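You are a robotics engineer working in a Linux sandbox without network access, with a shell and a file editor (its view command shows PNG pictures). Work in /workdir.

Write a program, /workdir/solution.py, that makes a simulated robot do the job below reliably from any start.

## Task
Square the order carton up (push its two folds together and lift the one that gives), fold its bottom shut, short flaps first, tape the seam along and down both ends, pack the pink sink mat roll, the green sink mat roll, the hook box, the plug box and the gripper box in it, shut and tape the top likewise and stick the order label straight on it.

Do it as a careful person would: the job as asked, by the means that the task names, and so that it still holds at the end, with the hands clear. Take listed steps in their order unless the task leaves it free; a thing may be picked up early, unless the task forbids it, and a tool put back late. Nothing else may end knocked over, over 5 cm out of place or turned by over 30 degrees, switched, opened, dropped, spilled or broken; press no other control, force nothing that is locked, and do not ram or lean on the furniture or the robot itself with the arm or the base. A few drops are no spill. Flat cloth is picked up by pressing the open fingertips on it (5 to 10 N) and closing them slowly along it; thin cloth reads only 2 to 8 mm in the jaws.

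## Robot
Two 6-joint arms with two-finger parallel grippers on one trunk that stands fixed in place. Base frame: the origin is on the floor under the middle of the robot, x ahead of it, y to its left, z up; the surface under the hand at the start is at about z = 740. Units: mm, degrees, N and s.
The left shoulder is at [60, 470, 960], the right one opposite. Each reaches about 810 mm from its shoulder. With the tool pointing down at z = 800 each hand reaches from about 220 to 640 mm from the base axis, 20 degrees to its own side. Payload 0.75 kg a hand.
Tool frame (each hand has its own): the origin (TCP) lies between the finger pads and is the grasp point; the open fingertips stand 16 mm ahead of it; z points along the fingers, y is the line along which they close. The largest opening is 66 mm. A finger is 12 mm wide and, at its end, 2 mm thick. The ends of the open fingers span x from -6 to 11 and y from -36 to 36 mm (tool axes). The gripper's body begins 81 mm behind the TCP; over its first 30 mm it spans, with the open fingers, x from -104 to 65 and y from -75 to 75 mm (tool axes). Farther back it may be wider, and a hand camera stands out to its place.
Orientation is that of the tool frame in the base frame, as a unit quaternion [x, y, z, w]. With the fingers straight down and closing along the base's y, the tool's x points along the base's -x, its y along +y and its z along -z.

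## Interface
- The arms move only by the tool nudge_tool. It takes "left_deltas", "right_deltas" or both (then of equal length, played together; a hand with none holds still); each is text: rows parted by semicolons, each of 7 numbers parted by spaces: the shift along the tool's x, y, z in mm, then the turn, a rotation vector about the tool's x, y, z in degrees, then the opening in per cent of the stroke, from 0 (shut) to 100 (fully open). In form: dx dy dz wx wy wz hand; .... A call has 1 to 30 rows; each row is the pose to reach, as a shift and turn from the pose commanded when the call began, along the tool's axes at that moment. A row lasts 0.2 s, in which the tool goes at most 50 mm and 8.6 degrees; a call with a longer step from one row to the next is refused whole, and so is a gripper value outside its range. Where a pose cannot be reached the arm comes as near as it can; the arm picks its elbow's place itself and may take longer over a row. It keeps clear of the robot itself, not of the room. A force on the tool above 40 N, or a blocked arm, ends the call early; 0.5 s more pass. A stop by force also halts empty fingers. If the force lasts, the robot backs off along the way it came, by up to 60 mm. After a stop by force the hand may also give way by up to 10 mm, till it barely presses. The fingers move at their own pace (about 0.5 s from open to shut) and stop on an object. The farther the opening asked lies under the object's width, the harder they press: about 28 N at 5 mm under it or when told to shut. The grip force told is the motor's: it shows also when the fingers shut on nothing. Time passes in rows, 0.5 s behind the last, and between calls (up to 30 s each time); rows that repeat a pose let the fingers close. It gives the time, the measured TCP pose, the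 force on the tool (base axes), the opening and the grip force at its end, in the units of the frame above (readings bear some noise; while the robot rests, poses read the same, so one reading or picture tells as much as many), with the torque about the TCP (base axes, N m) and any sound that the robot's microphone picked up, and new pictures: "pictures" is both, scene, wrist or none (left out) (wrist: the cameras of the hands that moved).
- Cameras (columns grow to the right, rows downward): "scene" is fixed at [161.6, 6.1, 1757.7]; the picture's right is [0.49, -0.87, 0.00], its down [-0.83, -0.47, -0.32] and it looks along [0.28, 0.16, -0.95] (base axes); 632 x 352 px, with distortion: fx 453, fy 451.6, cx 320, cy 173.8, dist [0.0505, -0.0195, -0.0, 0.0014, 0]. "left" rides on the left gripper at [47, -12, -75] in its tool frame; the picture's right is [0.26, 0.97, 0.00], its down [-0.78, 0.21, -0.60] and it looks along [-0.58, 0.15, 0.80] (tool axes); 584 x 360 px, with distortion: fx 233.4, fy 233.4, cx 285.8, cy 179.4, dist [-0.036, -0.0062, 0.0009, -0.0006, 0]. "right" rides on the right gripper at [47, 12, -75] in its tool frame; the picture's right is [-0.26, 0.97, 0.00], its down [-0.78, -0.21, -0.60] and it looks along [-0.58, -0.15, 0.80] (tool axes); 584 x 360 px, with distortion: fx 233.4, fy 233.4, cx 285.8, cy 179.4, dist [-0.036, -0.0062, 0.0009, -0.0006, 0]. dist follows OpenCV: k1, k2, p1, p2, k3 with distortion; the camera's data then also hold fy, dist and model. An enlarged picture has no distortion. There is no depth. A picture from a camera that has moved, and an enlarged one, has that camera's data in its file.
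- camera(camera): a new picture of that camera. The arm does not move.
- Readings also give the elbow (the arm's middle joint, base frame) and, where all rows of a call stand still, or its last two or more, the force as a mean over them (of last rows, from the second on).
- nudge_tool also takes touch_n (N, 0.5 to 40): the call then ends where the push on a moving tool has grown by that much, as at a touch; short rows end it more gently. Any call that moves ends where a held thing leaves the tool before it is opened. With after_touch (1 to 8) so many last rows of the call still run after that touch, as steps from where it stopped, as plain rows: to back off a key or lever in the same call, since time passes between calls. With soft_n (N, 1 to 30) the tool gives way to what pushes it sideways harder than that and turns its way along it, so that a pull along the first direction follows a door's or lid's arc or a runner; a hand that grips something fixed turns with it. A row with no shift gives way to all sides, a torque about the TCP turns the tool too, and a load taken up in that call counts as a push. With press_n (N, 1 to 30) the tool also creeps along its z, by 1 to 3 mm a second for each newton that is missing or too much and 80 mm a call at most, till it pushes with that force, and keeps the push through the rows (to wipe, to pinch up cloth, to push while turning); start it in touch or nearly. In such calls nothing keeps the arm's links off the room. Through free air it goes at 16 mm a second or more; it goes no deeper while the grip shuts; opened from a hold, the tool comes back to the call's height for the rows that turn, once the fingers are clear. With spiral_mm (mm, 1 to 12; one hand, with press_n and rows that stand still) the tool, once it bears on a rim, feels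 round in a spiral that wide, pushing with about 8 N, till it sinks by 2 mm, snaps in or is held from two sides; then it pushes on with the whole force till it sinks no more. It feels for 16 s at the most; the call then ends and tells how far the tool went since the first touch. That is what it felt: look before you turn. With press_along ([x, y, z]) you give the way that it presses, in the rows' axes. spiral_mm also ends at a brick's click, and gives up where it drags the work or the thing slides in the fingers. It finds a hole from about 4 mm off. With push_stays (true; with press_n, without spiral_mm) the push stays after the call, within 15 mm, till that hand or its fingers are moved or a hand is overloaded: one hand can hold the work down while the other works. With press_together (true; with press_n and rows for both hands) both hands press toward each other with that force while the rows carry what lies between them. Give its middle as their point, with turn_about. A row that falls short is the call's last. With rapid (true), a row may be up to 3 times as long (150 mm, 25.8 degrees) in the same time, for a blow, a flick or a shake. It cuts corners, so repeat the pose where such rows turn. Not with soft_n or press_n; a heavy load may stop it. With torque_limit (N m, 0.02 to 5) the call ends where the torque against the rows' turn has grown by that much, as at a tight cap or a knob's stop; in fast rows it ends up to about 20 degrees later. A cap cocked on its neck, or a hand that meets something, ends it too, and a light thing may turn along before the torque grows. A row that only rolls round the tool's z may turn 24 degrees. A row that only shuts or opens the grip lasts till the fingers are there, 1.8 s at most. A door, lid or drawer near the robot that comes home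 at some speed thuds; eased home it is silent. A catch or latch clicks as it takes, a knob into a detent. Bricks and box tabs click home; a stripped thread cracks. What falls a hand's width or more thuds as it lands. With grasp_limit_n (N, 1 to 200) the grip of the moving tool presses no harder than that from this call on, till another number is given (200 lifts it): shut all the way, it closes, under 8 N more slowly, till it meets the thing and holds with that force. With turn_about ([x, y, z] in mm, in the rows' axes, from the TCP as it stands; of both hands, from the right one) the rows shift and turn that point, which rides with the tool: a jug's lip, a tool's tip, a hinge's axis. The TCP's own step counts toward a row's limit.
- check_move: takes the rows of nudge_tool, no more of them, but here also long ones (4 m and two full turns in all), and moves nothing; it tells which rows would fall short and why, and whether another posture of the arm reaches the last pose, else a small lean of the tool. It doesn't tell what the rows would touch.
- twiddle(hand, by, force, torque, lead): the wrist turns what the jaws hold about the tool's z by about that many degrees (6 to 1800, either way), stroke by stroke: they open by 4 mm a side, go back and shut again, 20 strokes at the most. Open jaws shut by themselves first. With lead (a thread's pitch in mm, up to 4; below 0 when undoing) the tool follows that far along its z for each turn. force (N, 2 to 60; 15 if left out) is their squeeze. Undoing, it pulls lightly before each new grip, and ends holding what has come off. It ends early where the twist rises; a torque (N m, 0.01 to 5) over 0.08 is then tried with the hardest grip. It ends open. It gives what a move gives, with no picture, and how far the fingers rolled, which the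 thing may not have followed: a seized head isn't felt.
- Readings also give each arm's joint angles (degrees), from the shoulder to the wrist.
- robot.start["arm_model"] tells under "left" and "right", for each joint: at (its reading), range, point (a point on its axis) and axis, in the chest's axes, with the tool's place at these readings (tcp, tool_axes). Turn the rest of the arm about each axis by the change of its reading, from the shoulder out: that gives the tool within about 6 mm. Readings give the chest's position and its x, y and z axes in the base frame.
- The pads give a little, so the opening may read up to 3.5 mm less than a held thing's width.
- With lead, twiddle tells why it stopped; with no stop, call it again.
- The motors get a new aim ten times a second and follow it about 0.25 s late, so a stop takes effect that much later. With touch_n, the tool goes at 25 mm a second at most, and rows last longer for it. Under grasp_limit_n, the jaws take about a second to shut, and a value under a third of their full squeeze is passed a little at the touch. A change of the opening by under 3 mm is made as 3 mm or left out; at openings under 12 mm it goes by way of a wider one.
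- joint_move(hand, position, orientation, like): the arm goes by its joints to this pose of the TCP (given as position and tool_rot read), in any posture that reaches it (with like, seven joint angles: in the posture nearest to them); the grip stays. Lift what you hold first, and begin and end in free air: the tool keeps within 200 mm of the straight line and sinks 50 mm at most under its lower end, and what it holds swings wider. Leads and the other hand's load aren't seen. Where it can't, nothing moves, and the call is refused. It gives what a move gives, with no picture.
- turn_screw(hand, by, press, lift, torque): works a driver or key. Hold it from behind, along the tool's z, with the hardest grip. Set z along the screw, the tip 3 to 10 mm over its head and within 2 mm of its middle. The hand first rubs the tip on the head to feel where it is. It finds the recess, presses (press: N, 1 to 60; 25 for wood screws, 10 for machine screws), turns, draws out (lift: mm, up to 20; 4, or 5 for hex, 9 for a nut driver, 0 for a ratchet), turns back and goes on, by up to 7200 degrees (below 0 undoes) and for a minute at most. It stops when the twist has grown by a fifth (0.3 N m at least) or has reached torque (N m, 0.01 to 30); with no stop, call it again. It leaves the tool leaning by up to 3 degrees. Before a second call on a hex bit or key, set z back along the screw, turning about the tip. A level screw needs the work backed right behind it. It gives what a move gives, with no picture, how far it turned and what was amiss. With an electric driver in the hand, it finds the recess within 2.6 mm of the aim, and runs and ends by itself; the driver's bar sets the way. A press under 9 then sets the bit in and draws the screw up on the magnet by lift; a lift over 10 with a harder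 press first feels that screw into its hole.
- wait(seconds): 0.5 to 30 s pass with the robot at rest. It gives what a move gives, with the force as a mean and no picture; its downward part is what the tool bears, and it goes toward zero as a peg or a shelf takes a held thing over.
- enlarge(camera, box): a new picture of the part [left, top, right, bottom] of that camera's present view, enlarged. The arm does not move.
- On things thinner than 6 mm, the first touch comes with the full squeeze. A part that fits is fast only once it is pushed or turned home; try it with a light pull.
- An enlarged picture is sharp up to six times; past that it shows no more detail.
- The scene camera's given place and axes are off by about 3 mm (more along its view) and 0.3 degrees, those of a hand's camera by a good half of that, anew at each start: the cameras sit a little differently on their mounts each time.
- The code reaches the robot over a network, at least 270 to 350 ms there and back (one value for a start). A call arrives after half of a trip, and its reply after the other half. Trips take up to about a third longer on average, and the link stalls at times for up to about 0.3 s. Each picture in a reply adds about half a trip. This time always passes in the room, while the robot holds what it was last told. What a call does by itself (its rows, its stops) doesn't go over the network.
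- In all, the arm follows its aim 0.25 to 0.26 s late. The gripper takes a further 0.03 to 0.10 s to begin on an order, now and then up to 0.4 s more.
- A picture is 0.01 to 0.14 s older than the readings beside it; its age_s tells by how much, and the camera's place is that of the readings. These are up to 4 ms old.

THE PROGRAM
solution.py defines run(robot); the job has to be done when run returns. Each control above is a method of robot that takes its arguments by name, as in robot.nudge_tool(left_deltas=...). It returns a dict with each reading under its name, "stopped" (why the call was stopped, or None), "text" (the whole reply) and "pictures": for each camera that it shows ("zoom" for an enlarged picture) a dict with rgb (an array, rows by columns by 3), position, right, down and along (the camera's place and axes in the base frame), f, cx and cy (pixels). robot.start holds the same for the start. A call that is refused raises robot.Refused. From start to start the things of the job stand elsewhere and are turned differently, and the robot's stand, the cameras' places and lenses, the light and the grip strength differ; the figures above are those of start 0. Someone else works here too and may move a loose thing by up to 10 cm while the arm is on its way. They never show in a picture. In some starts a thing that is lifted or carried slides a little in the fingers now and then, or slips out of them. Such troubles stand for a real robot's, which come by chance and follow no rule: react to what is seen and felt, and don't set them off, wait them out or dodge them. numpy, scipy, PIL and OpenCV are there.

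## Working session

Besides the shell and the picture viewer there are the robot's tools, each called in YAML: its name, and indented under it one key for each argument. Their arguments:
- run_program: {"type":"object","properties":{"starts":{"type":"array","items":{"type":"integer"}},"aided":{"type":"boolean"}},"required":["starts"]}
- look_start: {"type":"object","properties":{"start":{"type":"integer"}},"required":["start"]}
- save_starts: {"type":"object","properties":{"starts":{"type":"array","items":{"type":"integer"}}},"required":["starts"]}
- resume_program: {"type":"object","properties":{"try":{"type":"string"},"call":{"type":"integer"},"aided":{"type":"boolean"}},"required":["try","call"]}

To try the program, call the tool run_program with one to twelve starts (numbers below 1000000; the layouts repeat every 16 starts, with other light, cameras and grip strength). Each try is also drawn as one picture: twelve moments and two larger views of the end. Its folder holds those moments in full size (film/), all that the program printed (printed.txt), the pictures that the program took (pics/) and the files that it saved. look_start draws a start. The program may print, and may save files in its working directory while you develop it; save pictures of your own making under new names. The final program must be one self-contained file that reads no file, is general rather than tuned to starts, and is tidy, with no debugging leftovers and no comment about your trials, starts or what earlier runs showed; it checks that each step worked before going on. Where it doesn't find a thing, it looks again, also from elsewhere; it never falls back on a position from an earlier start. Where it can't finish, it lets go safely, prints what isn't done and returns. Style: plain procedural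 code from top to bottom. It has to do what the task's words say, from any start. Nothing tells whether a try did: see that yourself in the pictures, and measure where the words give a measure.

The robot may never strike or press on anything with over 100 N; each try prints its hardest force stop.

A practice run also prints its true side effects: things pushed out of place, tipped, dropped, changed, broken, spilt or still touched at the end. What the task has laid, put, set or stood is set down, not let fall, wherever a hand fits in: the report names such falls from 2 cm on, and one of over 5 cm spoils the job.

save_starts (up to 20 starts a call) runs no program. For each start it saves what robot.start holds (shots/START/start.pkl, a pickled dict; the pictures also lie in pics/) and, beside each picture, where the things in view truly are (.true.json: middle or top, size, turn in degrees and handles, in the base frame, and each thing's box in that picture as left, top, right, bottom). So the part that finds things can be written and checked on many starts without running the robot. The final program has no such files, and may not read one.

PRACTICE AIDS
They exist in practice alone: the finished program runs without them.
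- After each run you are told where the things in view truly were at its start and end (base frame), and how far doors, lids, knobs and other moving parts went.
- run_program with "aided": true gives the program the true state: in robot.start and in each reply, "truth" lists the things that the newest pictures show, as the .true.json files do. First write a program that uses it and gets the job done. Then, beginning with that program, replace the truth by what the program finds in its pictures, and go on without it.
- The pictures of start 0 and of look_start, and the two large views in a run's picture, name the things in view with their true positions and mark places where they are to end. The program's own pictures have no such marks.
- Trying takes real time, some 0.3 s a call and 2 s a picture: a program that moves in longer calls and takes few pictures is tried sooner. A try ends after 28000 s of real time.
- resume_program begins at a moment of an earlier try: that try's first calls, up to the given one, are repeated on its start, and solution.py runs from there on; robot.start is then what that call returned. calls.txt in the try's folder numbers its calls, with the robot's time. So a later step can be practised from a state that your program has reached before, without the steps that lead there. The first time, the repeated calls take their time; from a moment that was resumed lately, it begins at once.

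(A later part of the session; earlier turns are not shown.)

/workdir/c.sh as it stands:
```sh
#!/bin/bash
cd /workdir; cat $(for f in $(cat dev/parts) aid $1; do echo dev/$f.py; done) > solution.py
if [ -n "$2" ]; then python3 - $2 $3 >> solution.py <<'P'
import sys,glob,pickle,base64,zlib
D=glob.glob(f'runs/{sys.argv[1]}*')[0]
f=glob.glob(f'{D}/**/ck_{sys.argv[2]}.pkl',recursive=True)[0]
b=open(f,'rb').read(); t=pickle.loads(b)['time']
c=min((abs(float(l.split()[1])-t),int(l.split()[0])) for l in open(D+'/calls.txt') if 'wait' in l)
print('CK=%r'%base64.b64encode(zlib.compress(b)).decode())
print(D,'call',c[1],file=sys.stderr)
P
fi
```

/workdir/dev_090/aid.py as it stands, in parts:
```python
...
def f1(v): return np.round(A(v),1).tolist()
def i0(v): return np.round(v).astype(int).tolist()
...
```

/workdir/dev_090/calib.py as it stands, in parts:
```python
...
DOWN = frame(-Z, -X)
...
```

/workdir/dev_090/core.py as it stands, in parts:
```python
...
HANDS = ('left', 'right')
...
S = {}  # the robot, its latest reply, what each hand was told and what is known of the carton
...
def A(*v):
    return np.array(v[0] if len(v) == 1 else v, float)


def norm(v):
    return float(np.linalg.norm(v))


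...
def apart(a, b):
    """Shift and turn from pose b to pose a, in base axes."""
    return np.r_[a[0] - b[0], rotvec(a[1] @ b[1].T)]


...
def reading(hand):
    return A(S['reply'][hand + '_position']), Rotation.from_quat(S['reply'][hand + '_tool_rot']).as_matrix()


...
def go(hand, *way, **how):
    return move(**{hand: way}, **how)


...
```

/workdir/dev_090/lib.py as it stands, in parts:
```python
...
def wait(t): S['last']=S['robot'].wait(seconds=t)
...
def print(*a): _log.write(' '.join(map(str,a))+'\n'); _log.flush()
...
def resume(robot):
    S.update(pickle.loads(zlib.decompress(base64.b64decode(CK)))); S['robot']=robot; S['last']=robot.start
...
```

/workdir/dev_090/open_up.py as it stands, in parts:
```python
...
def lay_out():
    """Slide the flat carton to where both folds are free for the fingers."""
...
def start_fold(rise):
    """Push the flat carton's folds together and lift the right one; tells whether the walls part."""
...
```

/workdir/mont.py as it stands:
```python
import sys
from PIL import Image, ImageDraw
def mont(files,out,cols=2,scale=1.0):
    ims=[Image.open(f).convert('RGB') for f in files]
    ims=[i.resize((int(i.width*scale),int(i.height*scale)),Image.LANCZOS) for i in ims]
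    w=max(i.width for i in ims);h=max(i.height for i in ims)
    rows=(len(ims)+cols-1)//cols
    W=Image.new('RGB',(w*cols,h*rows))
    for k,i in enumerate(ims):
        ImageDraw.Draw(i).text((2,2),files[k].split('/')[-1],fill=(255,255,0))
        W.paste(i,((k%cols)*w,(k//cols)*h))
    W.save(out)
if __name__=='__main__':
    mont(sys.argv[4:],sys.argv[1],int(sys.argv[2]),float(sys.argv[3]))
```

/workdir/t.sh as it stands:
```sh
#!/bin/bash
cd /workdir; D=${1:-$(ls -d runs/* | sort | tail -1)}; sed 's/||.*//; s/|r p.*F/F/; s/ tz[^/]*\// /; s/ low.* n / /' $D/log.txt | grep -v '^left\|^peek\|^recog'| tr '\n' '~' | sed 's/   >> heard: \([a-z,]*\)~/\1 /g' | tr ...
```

```bash
cd /workdir && sed -n 585,622p runs/090_start22/log.txt | cut -c1-230 | grep -v "^left_"; awk '$2>1160 && $2<1184' runs/090_start22/calls.txt | tr '\n' ';'
```

```text
REACH right 838
REACH right 799
REACH right 760
REACH right 721
REACH right 682
REACH right 643
REACH right 604
REACH right 603
REACH right 601
REACH right 599
REACH right 597
MISS right [-24. -31.  81.  11. -10.   2.] [3. 2. 1.] time_s: 1171.4
  look standing [397,-10,-6,91,0,0,-18,-18] -> [421.6,-29.3,-13.4,90.8] [0,-1,-15,-18] [[127,145]] || FT=-18 in[423,-29,748],167
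recognise gripper box scene [377.5,-347.2,183.0] 16.0 44.0 
recognise gripper box scene [619.6,347.4,-90.4] 30.0 44.0 
REACH right 597
REACH right 599
REACH right 601
REACH right 603
REACH right 604
REACH right 605
MISS right [ 17.  17. -98.   1.  -0.   0.] [-0. -0. -2.] time_s: 1180.9
REACH right 605
MISS right [  12.   14. -104.   -1.    1.    0.] [7. 8. 1.] time_s: 1182.0
653 1160.6 s nudge_tool;654 1162.5 s nudge_tool;655 1169.4 s nudge_tool;656 1171.4 s nudge_tool;657 1171.8 s enlarge;658 1172.5 s enlarge;659 1173.0 s enlarge;660 1173.6 s enlarge;661 1180.9 s nudge_tool;662 1182.0 s nudge_tool;663 1182.3 s camera;664 1182.8 s enlarge;
```

```bash
cd /workdir && grep -v "^left_\|^REACH" runs/090_start22/log.txt | grep -n "plug" | cut -c1-200 | tail -8; grep -v "^left_\|^REACH" runs/090_start22/log.txt | awk '/packed plug/{f=1} f' | head -24 | cut -c1-200; ./t.sh runs/090_start26 | sed -n 434,469p | cut -c1-130
```

```text
296:recognise plug box scene [438.7,-230.9,-0.3] 31.0 42.0 
297:recognise plug box right [436.4,-231.6,-0.3] 40.0 40.0 
299:recognise plug box right [436.8,-231.3,-0.3] 42.0 42.0 
301:gripped plug box t=1050 |r p[436,-231,770] m[-1,0,-2] u[0,0,0] F[-1,-1,2] w49 || FB=90 FT=-18 LB=90 RB=90 sh=89 in[379,2,748],-179
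302:stowed plug box True t=1066 |r p[376,3,779] m[3,1,2] u[0,0,0] F[0,1,2] w49 || BB=90 BT=-17 FB=90 LB=90 RB=90 sh=89 in[379,2,748],-179
303:note packed plug box 0.43 1.78
306:note [('sink',[378,-54,768]),('sink',[377,57,767]),('hook',[448,2,765]),('plug',[378,3,761])]
note packed plug box 0.43 1.78
MISS right [-1.  3. 16.  0.  0.  0.] [3. 1. 3.] time_s: 1081.8
  look standing [378,2,1,90,0,0,-18,-18] -> [377.8,2.9,0.6,90.6] [0,1,-14,-18] [[121,152]] || BT=-17 in[379,3,748],-179
note [('sink',[378,-54,768]),('sink',[377,57,767]),('hook',[448,2,765]),('plug',[378,3,761])]
recognise gripper box scene [377.6,-347.2,182.9] 16.0 44.0 
recognise gripper box scene [619.6,347.4,-90.4] 30.0 44.0 
MISS right [   6.   -1. -110.   -5.    4.   -0.] [ 7. 10. -0.] time_s: 1092.5
MISS right [   7.    4. -108.   -4.    3.   -0.] [ 0.  0. -2.] time_s: 1093.5
recognise gripper box right [619.6,347.4,-90.4] 0.0 8.0 
recognise gripper box scene [619.5,347.2,-90.4] 30.0 44.0 
note hover 120 [[530,-230,755]]
MISS right [   3.    0. -160.   -6.    5.   -0.] [8. 8. 0.] time_s: 1095.7
MISS right [   7.    2. -168.   -6.    4.   -1.] [-5. -6. -0.] time_s: 1096.7
recognise gripper box right [615.5,355.6,-108.6] 5.0 20.0 
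recognise gripper box scene [619.5,347.2,-90.4] 30.0 44.0 
note hover 45 [[530,-230,755]]
MISS right [ 177.  215. -208.   -5.    3.    0.] [5. 6. 0.] time_s: 1104.3
MISS right [ 180.  218. -202.   -3.    3.   -0.] [ 8. 10. -0.] time_s: 1105.3
gripped gripper box t=1112 |r p[438,107,965] m[-182,-219,208] u[0,0,0] F[-1,-1,-2] w0 || BB=90 BT=-17 FT=-18 LB=90 sh=89 in[379,3,748],-179
MISS right [202. 235.  62.  10.  -8.   0.] [4. 8. 1.] time_s: 1117.6
MISS right [-11. -13.  51.   8.  -7.   1.] [3. 0. 2.] time_s: 1126.5
  look standing [378,3,1,91,0,0,-18,-18] -> [397.0,-9.8,-5.6,90.7] [0,-1,-15,-18] [[125,144]] || FT=-18 in[398,-10,748],175
recognise gripper box scene [619.6,347.4,-90.4] 30.0 44.0 
MISS right [  16.   15. -103.    0.    0.   -0.] [-3. -3. -2.] time_s: 1136.5
roll 143 12 0 [-3,-1,-9] [1,2,10] 0.09 q4=117 true [169,-3,1] [-1.6,-1.3] t=1648 F[11,4,-8] w22 
roll 128 23 0 [1,0,-1] [1,2,12] 0.09 q4=117 true [156,-1,19] [-1.8,-1.3] t=1650 F[9,5,-6] w22 
note grasp [-4.8,1.0,-0.2,5.0,-0.6] [131,145] handle[34.7,-2.4,-3.4] centre[-58.9,15.5,-8.3]
note offset [-0.6,-1.5,5.0,-0.7,-0.2] [[67,94],[75,128]] handle[34.7,-2.4,-3.4] centre[-58.9,15.5,-8.3]
roll 114 23 0 [0,1,1] [1,2,11] -0.08 q4=118 true [140,0,24] [-1.8,-1.1] t=1653 F[9,4,-6] w22 
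roll 102 21 0 [2,-1,0] [-1,3,11] 0.12 q4=120 true [131,-1,21] [-2.0,-1.3] t=1654 F[10,5,-5] w22 
roll 101 14 7 [2,-6,-7] [-2,9,-7] 0.13 q4=121 true [130,-6,6] [-2.6,-0.3] t=1656 F[2,2,-2] w22 
rip roll 72 14 6 [13,-7,-33] [-7,11,-8] -0.18 q4=126 true [134,0,-21] [-1.0,-1.0] t=1657 F[9,2,-7] w22 
roll 72 28 0 [-7,7,-16] [-2,3,8] -0.11 q4=127 true [123,12,11] [-0.8,-2.8] t=1659 F[7,4,-5] w22 
roll 101 26 0 [-5,-1,6] [2,2,2] 0.04 q4=121 true [151,4,32] [-0.5,-3.1] t=1661 F[-7,-4,-4] w22 
note grasp [-5.7,1.0,-0.4,6.0,-0.8] [130,143] handle[33.3,-1.7,-4.2] centre[-59.4,15.7,-8.1]
note offset [-0.9,-1.3,1.7,0.3,0.3] [[38,83],[71,123]] handle[33.3,-1.7,-4.2] centre[-59.5,16.7,-7.9]
roll 101 22 0 [0,1,0] [2,1,1] 0.04 q4=118 true [157,3,23] [-1.0,-1.3] t=1664 F[-8,-4,-4] w22 
roll 101 14 6 [2,-6,-18] [2,7,-8] 0.08 q4=119 true [159,-4,-4] [-1.1,0.4] t=1666 F[1,1,-1] w22 
roll 72 14 6 [7,-5,-37] [-2,8,-8] -0.05 q4=123 true [135,-5,-22] [-1.7,1.7] t=1668 F[9,4,-8] w22 
roll 72 28 0 [-4,5,-19] [0,2,11] 0.03 q4=123 true [124,6,10] [-1.0,-0.6] t=1669 F[0,-1,-8] w22 
roll 101 26 0 [-2,1,9] [2,1,2] 0.07 q4=117 true [153,2,37] [-0.8,-1.2] t=1671 F[-8,-4,-4] w22 
note grasp [-5.5,0.9,-0.4,6.2,-0.6] [101,113] handle[33.5,-1.8,-3.7] centre[-59.1,16.1,-7.5]
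note offset [-1.1,-0.7,1.3,0.3,0.0] [[53,66],[52,116]] handle[33.5,-1.8,-3.7] centre[-59.1,16.1,-7.5]
roll 101 22 0 [1,1,3] [1,0,-1] 0.11 q4=118 true [156,2,26] [-0.7,-1.3] t=1675 F[0,0,-1] w22 
roll 101 14 6 [2,-7,-18] [1,7,-8] 0.13 q4=118 true [159,-5,-4] [-1.1,0.4] t=1676 F[1,0,-2] w22 
roll 72 14 6 [8,-6,-36] [-3,10,-8] -0.15 q4=123 true [133,4,-21] [-1.8,1.2] t=1678 F[10,4,-6] w22 
roll 72 28 0 [-5,7,-17] [0,1,9] 0.04 q4=124 true [123,18,12] [-0.9,-1.3] t=1680 F[3,1,-9] w22 
roll 101 26 0 [-2,0,7] [2,1,2] 0.09 q4=117 true [152,8,34] [-1.1,-1.2] t=1682 F[-8,-5,-4] w21 
note grasp [-5.8,1.2,-1.4,6.7,-0.3] [100,108] handle[33.7,-1.7,-5.0] centre[-59.9,15.2,-8.3]
note offset [-1.3,-1.9,1.0,0.0,0.9] [[44,59],[58,157]] handle[33.7,-1.7,-5.0] centre[-59.9,15.2,-8.3]
roll 101 22 0 [0,0,0] [2,1,3] 0.19 q4=117 true [160,9,23] [-0.5,-1.2] t=1685 F[-8,-4,-3] w21 
roll 101 14 6 [4,-4,-14] [-1,6,-8] 0.14 q4=117 true [164,7,0] [-0.8,-0.1] t=1687 F[1,0,-1] w21 
roll 72 14 6 [4,-5,-36] [-2,8,-8] -0.22 q4=123 true [134,-7,-21] [-1.4,0.5] t=1689 F[9,4,-7] w21 
roll 72 28 0 [-5,5,-19] [1,2,11] 0.07 q4=122 true [125,3,10] [-0.7,-1.0] t=1690 F[1,0,-7] w21 
roll 101 26 0 [-1,2,9] [1,-1,3] 0.02 q4=117 true [159,-2,36] [-1.1,-1.4] t=1692 F[-9,-2,-4] w21 
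note grasp [-5.9,0.9,-1.2,6.6,-0.3] [102,109] handle[33.0,-1.6,-4.7] centre[-59.6,15.3,-8.1]
note offset [-0.5,-1.3,1.1,0.2,0.1] [[60,76],[37,110]] handle[34.0,-1.6,-4.6] centre[-59.6,15.3,-8.1]
roll 101 22 0 [0,-2,2] [2,1,1] 0.10 q4=117 true [155,-5,24] [-0.3,-1.6] t=1696 F[1,1,-1] w21 
roll 101 14 6 [3,-6,-16] [0,8,-8] 0.15 q4=117 true [160,-11,-2] [-1.1,0.6] t=1697 F[1,-1,-1] w21 
Stopped,as the tape does not take on the seam. Not done: shut and tape the top; stick the label on.
```

```bash
cd /workdir && sed -n '382,434p' runs/090_start26/log.txt | grep -v "^note\|^recog\|^gun roll" | sed 's/ tz[^/]*\// /; s/ low.* n / /; s/|| .* in/ in/' | cut -c1-175
```

```text
roll 147 -50 0 [1,0,-2] [-1,0,2] 0.13 q4=118 true [147,5,-52] [-1.7,-2.3] t=1357 |r p[567,-18,992] m[1,-1,-2] u[0,0,0] F[0,0,-1] w22  in[405,-3,748],174
roll 145 -50 0 [1,0,-2] [-1,0,3] 0.15 q4=118 true [146,5,-53] [-1.8,-2.3] t=1360 |r p[567,-18,991] m[3,0,-3] u[0,0,0] F[4,2,-6] w22  in[405,-3,748],174
roll 141 -50 0 [0,0,-4] [-1,0,7] 0.17 q4=118 true [143,5,-55] [-0.9,-2.1] t=1361 |r p[562,-17,989] m[3,0,-7] u[0,0,0] F[9,5,-8] w22  in[405,-3,748],174
   >> heard: rip
roll 121 -50 4 [-9,-2,-3] [0,2,10] -0.86 q4=115 true [132,6,-56] [4.9,-2.3] t=1362 |r p[540,-14,989] m[1,0,-11] u[0,0,0] F[14,5,-8] w22  in[405,-3,748],174
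roll 145 -50 0 [1,4,11] [-1,-3,-1] 0.15 q4=118 true [149,9,-43] [-1.7,-2.4] t=1364 |r p[566,-15,1004] m[1,1,1] u[0,0,0] F[-8,-6,-2] w22  in[405,-3,748],174
roll 147 -30 0 [-1,-1,-2] [0,-2,1] 0.11 q4=113 true [147,4,-33] [2.1,-1.9] t=1366 |r p[562,-18,1014] m[1,2,-1] u[0,0,0] F[-6,-2,-4] w22  in[405,-3,748],174
roll 145 -30 0 [-1,0,2] [1,-2,-1] 0.21 q4=129 true [135,42,-34] [-1.5,-11.5] t=1369 |r p[549,-12,1010] m[-1,1,1] u[0,0,0] F[2,0,-2] w22  in[405,-3,748],174
roll 141 -30 0 [0,0,-3] [1,-2,2] 0.09 q4=129 true [131,40,-40] [-0.9,-11.2] t=1370 |r p[545,-12,1005] m[-1,1,-2] u[0,0,0] F[-2,-2,-2] w22  in[405,-3,748],174
roll 121 -30 4 [-4,-3,-5] [0,1,7] -0.98 q4=126 true [131,39,-42] [6.1,-11.1] t=1372 |r p[527,-12,1003] m[2,-2,-7] u[0,0,0] F[14,4,-7] w24  in[405,-3,748],174
roll 145 -30 0 [1,2,2] [-1,-1,5] 0.16 q4=129 true [135,43,-38] [-2.3,-11.0] t=1373 |r p[552,-10,1010] m[2,0,-5] u[0,0,0] F[4,0,-7] w22  in[405,-3,748],174
roll 147 -30 0 [-1,-1,-5] [0,0,10] 0.08 q4=112 true [147,2,-36] [1.5,-1.4] t=1375 |r p[566,-18,1014] m[4,1,-10] u[0,0,0] F[-2,-1,-6] w22  in[405,-3,748],174
roll 145 -30 0 [1,-2,-2] [0,2,12] 0.12 q4=112 true [149,1,-34] [1.4,-0.8] t=1378 |r p[568,-17,1016] m[4,-1,-12] u[0,0,0] F[3,1,-8] w22  in[405,-3,748],174
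roll 141 -30 0 [-2,2,1] [1,0,10] 0.09 q4=111 true [141,5,-31] [2.8,-1.0] t=1380 |r p[561,-12,1020] m[2,1,-11] u[0,0,0] F[9,4,-7] w22  in[405,-3,748],174
   >> heard: snap,rip
roll 115 -30 4 [-5,-1,3] [0,1,8] -0.79 q4=113 true [132,4,-31] [5.3,-1.6] t=1381 |r p[536,-14,1020] m[2,-1,-8] u[0,0,0] F[14,5,-5] w23  in[405,-3,748],174
roll 145 -30 0 [0,0,7] [0,1,1] 0.14 q4=111 true [148,4,-27] [1.9,-1.3] t=1382 |r p[564,-15,1025] m[1,0,-1] u[0,0,0] F[-9,-4,-4] w22  in[405,-3,748],174
roll 147 -11 0 [0,0,0] [0,0,1] 0.06 q4=107 true [152,1,-12] [3.8,-0.7] t=1384 |r p[566,-16,1040] m[0,0,-1] u[0,0,0] F[-10,-5,-3] w22  in[405,-3,748],174
roll 145 -11 0 [1,-1,-1] [0,1,2] 0.05 q4=107 true [148,2,-13] [4.9,-1.0] t=1387 |r p[563,-16,1039] m[0,-1,-2] u[0,0,0] F[-10,-5,-4] w22  in[405,-3,748],174
roll 141 -11 0 [-1,-1,-10] [1,2,12] 0.17 q4=108 true [143,2,-23] [4.6,-0.4] t=1388 |r p[561,-14,1030] m[3,0,-12] u[0,0,0] F[12,6,-6] w22  in[405,-3,748],174
   >> heard: rip
roll 121 -11 4 [-7,3,3] [0,-1,9] -0.73 q4=109 true [132,5,-11] [5.2,-0.3] t=1389 |r p[540,-8,1042] m[0,3,-9] u[0,0,0] F[15,4,-6] w23  in[405,-3,748],174
roll 145 -11 0 [0,0,9] [0,-1,0] 0.11 q4=107 true [146,7,-6] [5.0,-2.2] t=1391 |r p[562,-15,1048] m[0,1,0] u[0,0,0] F[-10,-5,-3] w22  in[405,-3,748],174
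roll 143 12 0 [1,-2,-12] [0,1,12] 0.02 q4=108 true [145,0,-1] [-0.3,-0.4] t=1393 |r p[572,-18,1052] m[3,0,-12] u[0,0,0] F[11,6,-6] w22  in[405,-3,748],174
roll 128 23 0 [-1,-1,1] [1,2,11] 0.04 q4=108 true [130,1,22] [-0.3,-0.5] t=1395 |r p[556,-14,1075] m[2,0,-12] u[0,0,0] F[10,4,-6] w22  in[405,-3,748],174
roll 114 23 0 [0,-1,0] [1,2,11] -0.04 q4=108 true [118,3,23] [-0.3,-0.7] t=1398 |r p[555,-14,1075] m[2,-1,-12] u[0,0,0] F[11,6,-6] w22  in[405,-3,748],174
roll 102 21 0 [0,0,1] [1,2,11] 0.10 q4=110 true [107,1,21] [-0.4,-0.1] t=1400 |r p[543,-13,1073] m[3,-1,-11] u[0,0,0] F[11,7,-6] w22  in[405,-3,748],174
roll 101 14 7 [4,-3,-2] [-2,6,-2] 0.18 q4=110 true [108,1,13] [-0.8,-0.3] t=1401 |r p[543,-13,1064] m[4,-2,-13] u[0,0,0] F[3,2,-1] w22  in[405,-3,748],174
   >> heard: rip
roll 72 14 6 [6,4,-2] [-9,3,-2] 0.11 q4=116 true [80,2,13] [-1.4,-0.4] t=1403 |r p[515,-10,1065] m[7,-5,0] u[0,0,0] F[7,4,3] w22  in[405,-3,748],174
hold t=1412 |l p[424,65,857] m[-1,-2,0] u[0,0,0] F[-3,4,17] w0 |r p[512,-9,1064] m[5,-4,-1] u[0,0,0] F[4,1,3] w22  in[405,-3,748],174
   >> heard: rip
roll 38 14 6 [-3,1,-3] [-7,2,-3] 0.18 q4=121 true [37,-1,13] [-1.5,-0.5] t=1414 |r p[473,-8,1064] m[6,-4,0] u[0,0,0] F[7,3,3] w22  in[405,-3,748],174
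   >> heard: rip
roll 5 14 6 [0,1,-2] [-7,0,-2] 0.14 q4=124 true [7,-2,13] [-1.5,0.1] t=1416 |r p[442,-4,1064] m[5,-3,0] u[0,0,0] F[6,3,4] w22  in[405,-3,748],174
   >> heard: rip
```

```bash
cd /workdir && grep -n "STOP\|tape \[\|look\|drift\|gun up\|Stopped" runs/090_start50/log.txt | sed 's/|l p.*|r p/ /; s/|| .* in/ in/' | cut -c1-150 | head -70; python3 mont.py pics/m.png 2 1 runs/090_start50/walls.png $(ls runs/090_start50/pics/*zoom.png | sort -t/ -k4 -n | tail -3)
```

```text
10:  look lying [442,37,0,2] -> [442.1,37.2,-0.0,2.0] [] [[55,64]]  in[395,120,828],-90
13:  look lying [445,58,0,2] -> [449.2,60.2,-1.3,2.0] [] [[61,66]]  in[404,143,828],-92
44:  look lying [448,-8,-1,90] -> [442.7,-17.5,-1.1,87.7] [] [[61,64]]  in[394,-15,828],-90
45:  look lying [443,-18,-1,88] -> [441.2,-18.9,-0.9,86.9] [] [[64,64]]  in[394,-15,828],-90
49:  look standing [398,-10,0,87,0,0,0,0] -> [399.5,-12.5,-0.2,85.4] [1,0,0,0] [[69,69]]  in[405,-13,921],-180
64:  look standing [398,-10,0,90,0,0,-50,-50] -> [396.2,-12.4,0.0,88.8] [0,0,-52,-50] [[68,69]]  in[396,-13,921],-180
76:  look standing [396,-12,0,89,66,66,-50,-50] -> [401.1,-21.1,-1.3,87.7] [66,66,-53,-56] [[63,66]]  in[403,-22,921],179
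81:  look standing [401,-21,-1,88,100,100,-50,-50] -> [398.0,-21.5,-1.7,88.2] [100,100,-54,-50] [[74,84]]  in[397,-24,921],179
94:  look standing [398,-22,-2,88,90,90,90,90] -> [396.7,-20.6,-4.0,89.2] [90,90,90,87] [[61,69]]  in[395,-18,921],175
107:gun up t=453  [474,-256,1122] m[-4,-7,4] u[0,0,0] F[2,-1,-7] w20  in[395,-17,921],175
176:note drift [-2.4,4.2,1.1]
177:  look standing [397,-21,-4,89,90,90,90,90] -> [396.1,-20.9,-4.7,90.4] [90,90,90,90] [[61,67]]  in[394,-21,921],175
178:  tape [-1,-1,-18,19,0,0] [12,10,-72,40,0,-1]
179:  tape [-18,-18,-18,3,1,-5] [-71,-71,-70,-24,-10,-16]
194:  tape [16,14,13] [-4,-1,0]
204:  look standing [404,-10,-15,90,90,90,90,90] -> [400.0,-15.0,-8.6,90.3] [90,90,90,90] [[55,61]]  in[398,-15,921],171
214:  look standing [404,-10,-15,90,90,90,90,90] -> [395.9,-15.3,-10.0,90.4] [90,90,90,90] [[55,60]]  in[394,-15,921],170
224:  look standing [404,-10,-15,90,90,90,90,90] -> [399.1,-6.9,-15.0,90.3] [90,90,90,90] [[56,61]]  in[397,-7,921],165
245:gun up t=760  [475,-256,1121] m[-4,-7,3] u[0,0,0] F[1,0,-7] w19  in[397,-7,921],165
315:note drift [-4.1,0.1,2.8]
316:  look standing [399,-7,-15,90,90,90,90,90] -> [399.8,-5.9,-15.2,90.4] [90,90,90,90] [[59,61]]  in[397,-6,921],165
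317:  tape [-2,0,-1,-1,0,0] [21,12,14,-1,-1,-1]
318:  tape [-1,-18,-17,-19,-2,-3] [3,-71,-71,-75,-3,-36]
333:  tape [15,14,11] [-8,-2,3]
349:gun up t=946  [475,-255,1121] m[-4,-6,3] u[0,0,0] F[1,0,-8] w20  in[397,-7,921],165
409:note drift [-1.8,17.6,16.6]
417:note drift [-1.5,-0.8,2.1]
418:  look standing [400,-6,-15,90,90,90,90,90] -> [399.7,-6.0,-15.2,90.5] [90,90,90,90] [[60,61]]  in[397,-7,921],165
419:  tape [-1,0,0,0,-1,0] [16,15,12,-1,-1,0]
420:  tape [-2,-17,-18,-17,1,-4] [0,-70,-70,-76,-3,-38]
435:  tape [16,15,13] [-6,0,1]
456:gun up t=1149  [474,-256,1120] m[-5,-7,2] u[0,0,0] F[0,0,-8] w19  in[397,-6,921],165
517:STOP stopped in row 2 (right hand): the force on the tool passed its limit at 49 N (the readings are from after the stop); the commanded pose is n
521:note drift [1.4,5.0,2.1]
522:  look standing [400,-6,-15,90,90,90,90,90] -> [400.0,-4.2,-15.0,90.4] [90,90,90,90] [[59,62]]  in[398,-5,921],165
523:  tape [-2,0,-3,0,0,0] [18,17,7,0,-2,0]
524:  tape [-3,-17,-18,-17,0,1] [-4,-71,-70,-76,2,-4]
532:  tape [15,14,16] [-10,-7,0]
549:gun up t=1338  [475,-253,1119] m[-4,-4,1] u[0,0,0] F[0,0,-7] w20  in[398,-4,921],165
612:note drift [0.7,4.8,2.4]
613:  look standing [400,-4,-15,90,90,90,90,90] -> [400.0,-3.8,-15.0,90.3] [90,90,90,90] [[61,62]]  in[398,-5,921],165
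614:  tape [-1,-2,-1,0,-1,0] [23,18,17,-1,-2,0]
615:  tape [-1,-17,-18,-18,3,-4] [8,-71,-71,-78,2,-6]
630:  tape [16,16,13] [-10,-6,-2]
631:Stopped,as the tape does not cover the seam and both ends. Not done: shut and tape the bottom; turn it over; pack the goods; shut and tape the top
```

View /workdir/pics/m.png

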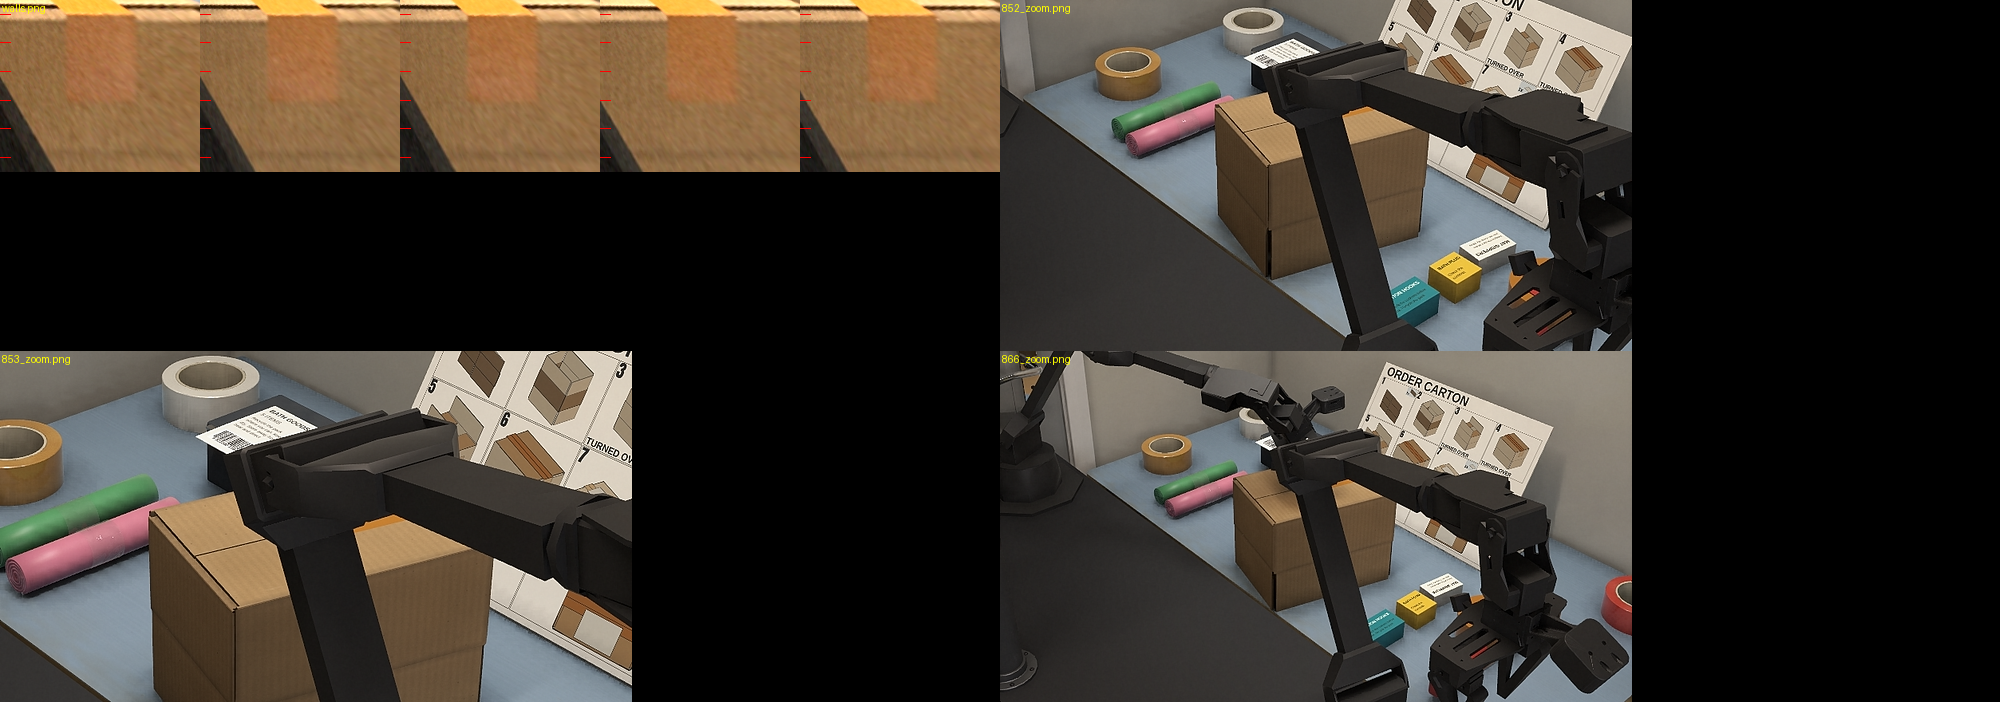

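```bash
cd /workdir && awk '/^gun up t=1608/{f=1} f' runs/090_start26/log.txt | grep -v "^note\|^recog\|^gun roll" | head -26 | sed 's/ tz[^/]*\// /; s/ low.* n / /; s/|| .* in/ in/' | cut -c1-165; grep -h "^roll 121\|^roll 115\|^roll 110" runs/090*/log.txt | sed 's/.*true \[//; s/,.*//' | sort -n | uniq -c | tr '\n' ' '
```

```text
gun up t=1608 |l p[421,-12,863] m[0,0,5] u[0,0,0] F[-1,1,-1] w66 |r p[474,-246,1116] m[-5,3,-1] u[0,0,0] F[0,1,-8] w22  in[411,-6,748],-14
roll 147 -50 0 [2,-1,-1] [-2,1,1] 0.09 q4=116 true [147,4,-52] [5.4,-1.4] t=1621 |r p[570,-40,992] m[1,0,-1] u[0,0,0] F[-8,-2,-2] w22  in[411,-6,748],-14
roll 145 -50 0 [0,-1,-1] [-2,2,2] 0.15 q4=117 true [143,4,-54] [5.4,-1.9] t=1624 |r p[567,-40,990] m[2,-1,-2] u[0,0,0] F[5,2,-5] w22  in[411,-6,748],-14
roll 141 -50 0 [0,0,-5] [-2,2,7] 0.15 q4=117 true [138,5,-58] [5.6,-1.8] t=1625 |r p[564,-38,986] m[2,-1,-7] u[0,0,0] F[9,3,-5] w22  in[411,-6,748],-14
   >> heard: rip
roll 121 -50 4 [-6,-1,-3] [0,2,10] -0.84 q4=120 true [136,5,-58] [5.6,-1.2] t=1626 |r p[545,-33,987] m[3,0,-11] u[0,0,0] F[13,3,-7] w23  in[409,-6,748],-14
roll 145 -50 0 [4,0,9] [-4,2,1] 0.09 q4=116 true [155,8,-46] [5.5,-2.1] t=1628 |r p[571,-40,1000] m[3,-1,-1] u[0,0,0] F[-9,-3,-3] w22  in[407,-6,748],-14
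roll 147 -30 0 [-2,0,-10] [-2,2,11] 0.07 q4=115 true [148,4,-42] [5.2,-0.9] t=1630 |r p[564,-38,1004] m[3,0,-11] u[0,0,0] F[10,4,-8] w22  in[407,-6,748],-14
roll 145 -30 0 [-2,-1,-2] [0,2,12] 0.03 q4=115 true [146,6,-35] [5.3,-1.4] t=1633 |r p[565,-38,1011] m[3,0,-13] u[0,0,0] F[-1,0,-7] w22  in[407,-6,748],-14
roll 141 -30 0 [2,0,2] [-2,2,11] 0.15 q4=116 true [145,8,-32] [5.3,-2.1] t=1634 |r p[563,-37,1014] m[4,-1,-11] u[0,0,0] F[10,5,-7] w22  in[407,-6,748],-14
   >> heard: snap,rip
roll 121 -30 4 [-9,1,2] [0,1,9] -0.26 q4=119 true [135,6,-33] [4.6,-1.7] t=1635 |r p[540,-31,1014] m[1,1,-10] u[0,0,0] F[12,2,-6] w22  in[401,-5,748],-13
roll 145 -30 0 [2,-1,8] [-1,3,1] 0.09 q4=115 true [157,6,-27] [4.5,-2.7] t=1637 |r p[565,-40,1020] m[1,-2,-1] u[0,0,0] F[-8,-3,-4] w22  in[398,-4,748],-13
roll 147 -11 0 [1,0,-8] [-2,3,10] 0.10 q4=114 true [158,5,-23] [4.4,-2.0] t=1639 |r p[568,-39,1024] m[4,-1,-10] u[0,0,0] F[-2,-1,-7] w22  in[398,-4,748],-13
roll 145 -11 0 [-1,1,-1] [-2,2,11] 0.08 q4=114 true [155,6,-17] [4.3,-2.1] t=1642 |r p[565,-37,1030] m[4,0,-11] u[0,0,0] F[9,3,-8] w22  in[398,-4,748],-13
roll 141 -11 0 [1,-1,-1] [-2,3,12] 0.14 q4=115 true [152,4,-17] [4.6,-1.9] t=1643 |r p[561,-38,1030] m[4,-1,-12] u[0,0,0] F[10,5,-6] w22  in[398,-4,748],-13
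   >> heard: rip
roll 121 -11 4 [-15,6,1] [-1,-3,11] -0.69 q4=117 true [134,6,-15] [4.3,-1.7] t=1644 |r p[534,-25,1032] m[-4,7,-11] u[0,0,0] F[13,4,-7] w22  in[387,-1,748],-12
roll 145 -11 0 [2,-4,10] [-2,1,1] 0.10 q4=114 true [175,-4,-6] [3.6,-2.1] t=1645 |r p[563,-44,1041] m[1,0,-1] u[0,0,0] F[-8,-4,-3] w22  in[383,0,748],-12
roll 143 12 0 [-3,-1,-9] [1,2,10] 0.09 q4=117 true [169,-3,1] [-1.6,-1.3] t=1648 |r p[568,-42,1047] m[2,0,-10] u[0,0,0] F[11,4,-8] w22  in[383,0,748],-12
roll 128 23 0 [1,0,-1] [1,2,12] 0.09 q4=117 true [156,-1,19] [-1.8,-1.3] t=1650 |r p[556,-38,1066] m[2,0,-12] u[0,0,0] F[9,5,-6] w22  in[383,0,748],-12
roll 114 23 0 [0,1,1] [1,2,11] -0.08 q4=118 true [140,0,24] [-1.8,-1.1] t=1653 |r p[551,-36,1070] m[2,1,-11] u[0,0,0] F[9,4,-6] w22  in[383,0,748],-12
roll 102 21 0 [2,-1,0] [-1,3,11] 0.12 q4=120 true [131,-1,21] [-2.0,-1.3] t=1654 |r p[541,-35,1067] m[3,-1,-11] u[0,0,0] F[10,5,-5] w22  in[383,0,748],-12
roll 101 14 7 [2,-6,-7] [-2,9,-7] 0.13 q4=121 true [130,-6,6] [-2.6,-0.3] t=1656 |r p[538,-35,1053] m[3,-3,-18] u[0,0,0] F[2,2,-2] w22  in[383,0,748],-12
   >> heard: rip
roll 72 14 6 [13,-7,-33] [-7,11,-8] -0.18 q4=126 true [134,0,-21] [-1.0,-1.0] t=1657 |r p[518,-30,1027] m[12,-11,-26] u[0,0,0] F[9,2,-7] w22  in[368,5,748],-14
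      2 130       6 131      22 132      33 133      44 134      33 135      10 136       2 137 
```

```bash
cd /workdir && grep "^gun t=\|^gun roll 8\|^gun up" runs/090_start26/log.txt | tail -n 8 | cut -c1-100; cat > dev/e46.py <<'P'
_send=send
def send(rows,options):
    before={h:reading(h)[0] for h in HANDS}
    r=_send(rows,options)
    x=[l for l in S['reply']['text'].split('\n') if l.strip() and not l.startswith(('left_','right_','time_s','chest','truth'))]
    if VERB[0]: print('  send',list(rows),len(next(iter(rows.values()))),'gap',[ (i0(apart(S['told'][h],reading(h))),round(norm(S['told'][h][0]-reading(h)[0]))) for h in HANDS],'idle',[f1(reading(h)[0]-before[h]) for h in HANDS if h not in rows],'|'.join(x)[:300])
    return r
VERB=[0]
_sq=squeeze
def squeeze(*a,**k):
    VERB[0]=1
    return _sq(*a,**k)
def run(robot):
    resume(robot)
    lay_out()
    start_fold(3.5)
    wait(1)
    for h in HANDS: S['told'][h]=S['told'][h]
    go('right',(A(330,-300,800),DOWN,0))
    go('right',(A(300,-130,775),DOWN,0))
    go('right',(A(300,-130,700),DOWN,0),give=0,step=6,options=dict(touch_n=5))
    go('right',(A(300,-130,800),DOWN,0))
P
./c.sh e46 090_start18 1
```

```text
gun roll 82 t=1568 |r p[421,-453,869] m[0,0,0] u[0,0,0] F[-2,1,0] w0 || BB=90 BT=90 FB=90 FT=90 LB=9
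gun up t=1568 |l p[421,-12,863] m[0,0,4] u[0,0,0] F[-3,3,2] w66 |r p[421,-453,869] m[0,0,0] u[0,0,0]
gun t=1593 |l p[421,-12,863] m[0,0,5] u[0,0,0] F[-1,0,0] w66 |r p[457,-331,757] m[2,0,-1] u[0,0,0] F
gun roll 8 t=1594 |r p[452,-332,774] m[1,-1,-1] u[0,0,0] F[6,2,-5] w22 || BB=90 BT=90 FB=90 FT=90 LT
gun roll 82 t=1603 |r p[369,-475,868] m[-1,1,3] u[0,0,0] F[-3,3,-1] w22 || BB=90 BT=90 FB=90 FT=90 L
gun up t=1608 |l p[421,-12,863] m[0,0,5] u[0,0,0] F[-1,1,-1] w66 |r p[474,-246,1116] m[-5,3,-1] u[0,
gun roll 82 t=1719 |r p[412,-467,872] m[0,0,-1] u[0,0,0] F[-4,3,-2] w21 || BT=90 sh=89 in[356,8,748]
gun roll 8 t=1728 |r p[433,-397,775] m[3,-3,-3] u[0,0,0] F[-2,-2,-1] w20 || BB=90 BT=90 RT=90 sh=89 runs/090_start18 call 37
```

resume_program:
  try: "runs/090_start18"
  call: 37
  aided: true

```text
start 18: the program ran to its end; ended at 167 s after 29 calls; force stops 0; side effects: none; picture: runs/091_start18/film.png
truly, at the start (base frame, mm): sink mat roll middle [400.0, 328.0, 760.0], turned 179.0 degrees; order carton inside top [395.0, 120.0, 828.0], turned -90.0 degrees; sink mat roll middle [410.0, 385.0, 760.0], turned 0.0 degrees; hook box middle [345.0, -230.0, 757.0], turned 0.0 degrees; plug box middle [440.0, -230.0, 757.0], turned 0.0 degrees; gripper box middle [518.0, -221.0, 755.0], turned 173.0 degrees; order label middle [620.0, 330.0, 815.0], turned -90.0 degrees; order carton back bottom flap middle [346.0, -50.0, 752.0], turned to 0.0 degrees (shut 90.0, open 0.0); order carton back wall middle [440.0, -50.0, 752.0], turned to 178.0 degrees (shut 90.0, open 0.0); order carton left wall middle [440.0, 155.0, 749.0], turned to 2.0 degrees (shut 90.0, open 0.0); order carton left bottom flap middle [350.0, 155.0, 749.0], turned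 to 0.0 degrees (shut 90.0, open 0.0); order carton front bottom flap middle [346.0, 120.0, 742.0], turned to 0.0 degrees (shut 90.0, open 0.0); order carton back top flap middle [534.0, -50.0, 752.0], turned to 0.0 degrees (shut 90.0, open 0.0); order carton left top flap middle [530.0, 155.0, 749.0], turned to 0.0 degrees (shut 90.0, open 0.0); order carton front top flap middle [534.0, 120.0, 742.0], turned to 0.0 degrees (shut 90.0, open 0.0); label feeder middle [646.0, 330.0, 777.0], turned -90.0 degrees
truly, at the end (base frame, mm): sink mat roll middle [400.0, 328.0, 760.0], turned 179.0 degrees; order carton inside top [385.0, 164.0, 828.0], turned -110.0 degrees; sink mat roll middle [410.0, 385.0, 760.0], turned 0.0 degrees; hook box middle [345.0, -230.0, 757.0], turned 0.0 degrees; plug box middle [440.0, -230.0, 757.0], turned 0.0 degrees; gripper box middle [518.0, -221.0, 755.0], turned 173.0 degrees; order label middle [620.0, 330.0, 815.0], turned -90.0 degrees; order carton left wall middle [439.0, 182.0, 749.0], turned to 2.0 degrees (shut 90.0, open 0.0); order carton left bottom flap middle [354.0, 213.0, 749.0], turned to -0.4 degrees (shut 90.0, open 0.0); order carton right bottom flap middle [272.0, -13.0, 745.0], turned to 0.6 degrees (shut 90.0, open 0.0); order carton left top flap middle [523.0, 151.0, 749.0], turned to 0.1 degrees (shut 90.0, open 0.0); order carton front bottom flap middle [339.0, 181.0, 742.0], turned to 0.6 degrees (shut 90.0, open 0.0); order carton front top flap middle [515.0, 117.0, 742.0], turned to 0.0 degrees (shut 90.0, open 0.0); order carton back bottom flap middle [280.0, 22.0, 752.0], turned to -0.2 degrees (shut 90.0, open 0.0); order carton back wall middle [368.0, -11.0, 752.0], turned to 178.0 degrees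 (shut 90.0, open 0.0); order carton back top flap middle [457.0, -43.0, 752.0], turned to -0.8 degrees (shut 90.0, open 0.0)
truly, parts that move: order carton back bottom flap turns from 90 (shut) to 0 (open) degrees: 0 at the start, -0.2 to 0 on the way, -0.2 at the end; order carton back wall turns from 90 (shut) to 0 (open) degrees: 178 at the start, 157.9 to 178 on the way, 178 at the end; order carton left wall turns from 90 (shut) to 0 (open) degrees: 2 at the start, 2 to 22.1 on the way, 2 at the end; order carton left bottom flap turns from 90 (shut) to 0 (open) degrees: 0 at the start, -0.4 to 0 on the way, -0.4 at the end; order carton front bottom flap turns from 90 (shut) to 0 (open) degrees: 0 at the start, 0 to 0.8 on the way, 0.6 at the end; order carton back top flap turns from 90 (shut) to 0 (open) degrees: 0 at the start, -0.8 to 0 on the way, -0.8 at the end; order carton left top flap turns from 90 (shut) to 0 (open) degrees: 0 at the start, 0 to 0.1 on the way, 0.1 at the end; order carton front top flap turns from 90 (shut) to 0 (open) degrees: 0 at the start, 0 to 0 on the way, 0 at the end
```

```bash
cd /workdir && grep -v "^left_\|^right_" runs/091_start18/log.txt | cut -c1-420 | tail -n 22
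```

```text
slide t=122 |l p[445,179,766] m[0,0,0] u[3,3,0] F[2,-3,5] w0 |r p[453,-81,770] m[8,-4,4] u[-10,7,0] F[2,-6,14] w0 ||  sh=2 in[402,128,829],-89
  look lying [445,51,0,2] -> [449.6,50.0,-1.4,2.0] [] [[155,155]] ||  in[405,134,828],-92
floor [2.7,5.1] t=145 |l p[453,274,756] m[-2,0,1] u[0,0,0] F[-5,2,6] w65 |r p[446,-175,757] m[2,1,3] u[0,0,0] F[-6,-5,7] w66 ||  sh=2 in[405,134,828],-92
  send ['left','right'] 3 gap [([-8,-22,0,-1,0,-2],24),([-7,16,1,0,0,2],18)] idle [] left joints allow a turn about the tool's z of: [270.0,-80.0]|right joints allow a turn about the tool's z of: [70.0,-270.0]
touch 411.5 6.5 t=149 |l p[457,271,757] m[3,4,0] u[0,0,0] F[-4,11,2] w66 |r p[445,-166,763] m[0,2,3] u[0,0,0] F[-3,-10,2] w66 ||  sh=2 in[404,139,828],-91
  send ['left','right'] 2 gap [([-18,-44,6,-2,-1,-5],48),([-16,37,4,1,-1,4],41)] idle [] left joints allow a turn about the tool's z of: [270.0,-80.0]|right joints allow a turn about the tool's z of: [70.0,-270.0]
touch 410.9 5.6 t=150 |l p[457,269,757] m[3,2,0] u[0,0,0] F[2,16,1] w66 |r p[446,-168,763] m[1,1,2] u[0,0,0] F[-6,-18,2] w66 ||  sh=2 in[404,137,829],-91
  send ['left','right'] 5 gap [([-17,-46,9,-2,-1,-5],49),([-17,44,19,2,-2,4],50)] idle [] left joints allow a turn about the tool's z of: [270.0,-80.0]|right joints allow a turn about the tool's z of: [70.0,-280.0]
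lift 9 0.9 t=152 |l p[456,268,758] m[2,0,0] u[0,0,0] F[1,17,-1] w66 |r p[445,-167,778] m[0,0,-3] u[0,0,0] F[-2,-17,-3] w66 || sh=7 in[403,136,829],-92
  send ['left','right'] 2 gap [([-20,-58,10,-2,-1,-6],63),([-23,58,23,3,-3,6],66)] idle [] left joints allow a turn about the tool's z of: [270.0,-80.0]|right joints allow a turn about the tool's z of: [70.0,-280.0]
lift 10 0.7 t=153 |l p[457,268,758] m[2,0,0] u[0,0,0] F[-1,24,-1] w66 |r p[446,-167,780] m[2,-1,-4] u[0,0,0] F[-1,-23,-2] w66 || sh=8 in[403,136,829],-92
  send ['left','right'] 7 gap [([-17,-49,10,-2,-1,-5],53),([-28,51,14,2,-2,5],60)] idle [] left joints allow a turn about the tool's z of: [270.0,-80.0]|right joints allow a turn about the tool's z of: [60.0,-280.0]
lift 22 6.3 t=156 |l p[458,268,758] m[3,0,0] u[0,0,0] F[2,21,-3] w66 |r p[449,-157,820] m[4,0,1] u[0,0,0] F[-2,-22,3] w66 || sh=22 in[403,136,829],-92
  send ['right'] 14 gap [([2,-5,8,-1,-1,0],9),([-1,-2,0,-1,0,1],2)] idle [[-19.6,-44.7,2.9]] right joints allow a turn about the tool's z of: [140.0,-200.0]
MISS right [  3. -33.  -2.  -3.   3.  -3.] [ 4.  2. -3.] time_s: 161.1
  send ['right'] 6 gap [([-4,-6,0,0,0,0],7),([-1,6,1,1,0,0],6)] idle [[6.5,1.2,7.3]] right joints allow a turn about the tool's z of: [120.0,-230.0]
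MISS right [ 10. -27.  -4.  -3.   2.  -2.] [-2. -3.  1.] time_s: 163.3
   >> stopped in row 4 (right hand): the force on the tool changed by as much as was asked; the commanded pose now lies on the row's line,as far along as the tool got
  send ['right'] 13 gap [([-1,0,-1,0,0,0],1),([7,4,-63,1,-1,0],63)] idle [[-3.4,-5.7,1.2]] right joints allow a turn about the tool's z of: [120.0,-230.0]|stopped in row 4 (right hand): the force on the tool changed by as much as was asked; the commanded pose now lies on the row's line,as far along as the tool got
STOP stopped in row 4 (right hand): the force on the tool changed by as much as was asked; the commanded pose now lies on the row's line,as far along as the tool got
  send ['right'] 2 gap [([-1,0,-1,0,0,0],2),([5,1,7,1,-1,0],9)] idle [[0.7,-0.1,0.1]] right joints allow a turn about the tool's z of: [120.0,-230.0]
MISS right [ 13. -36. -13.  -5.   3.  -4.] [ 0. -0. -2.] time_s: 167.0
```

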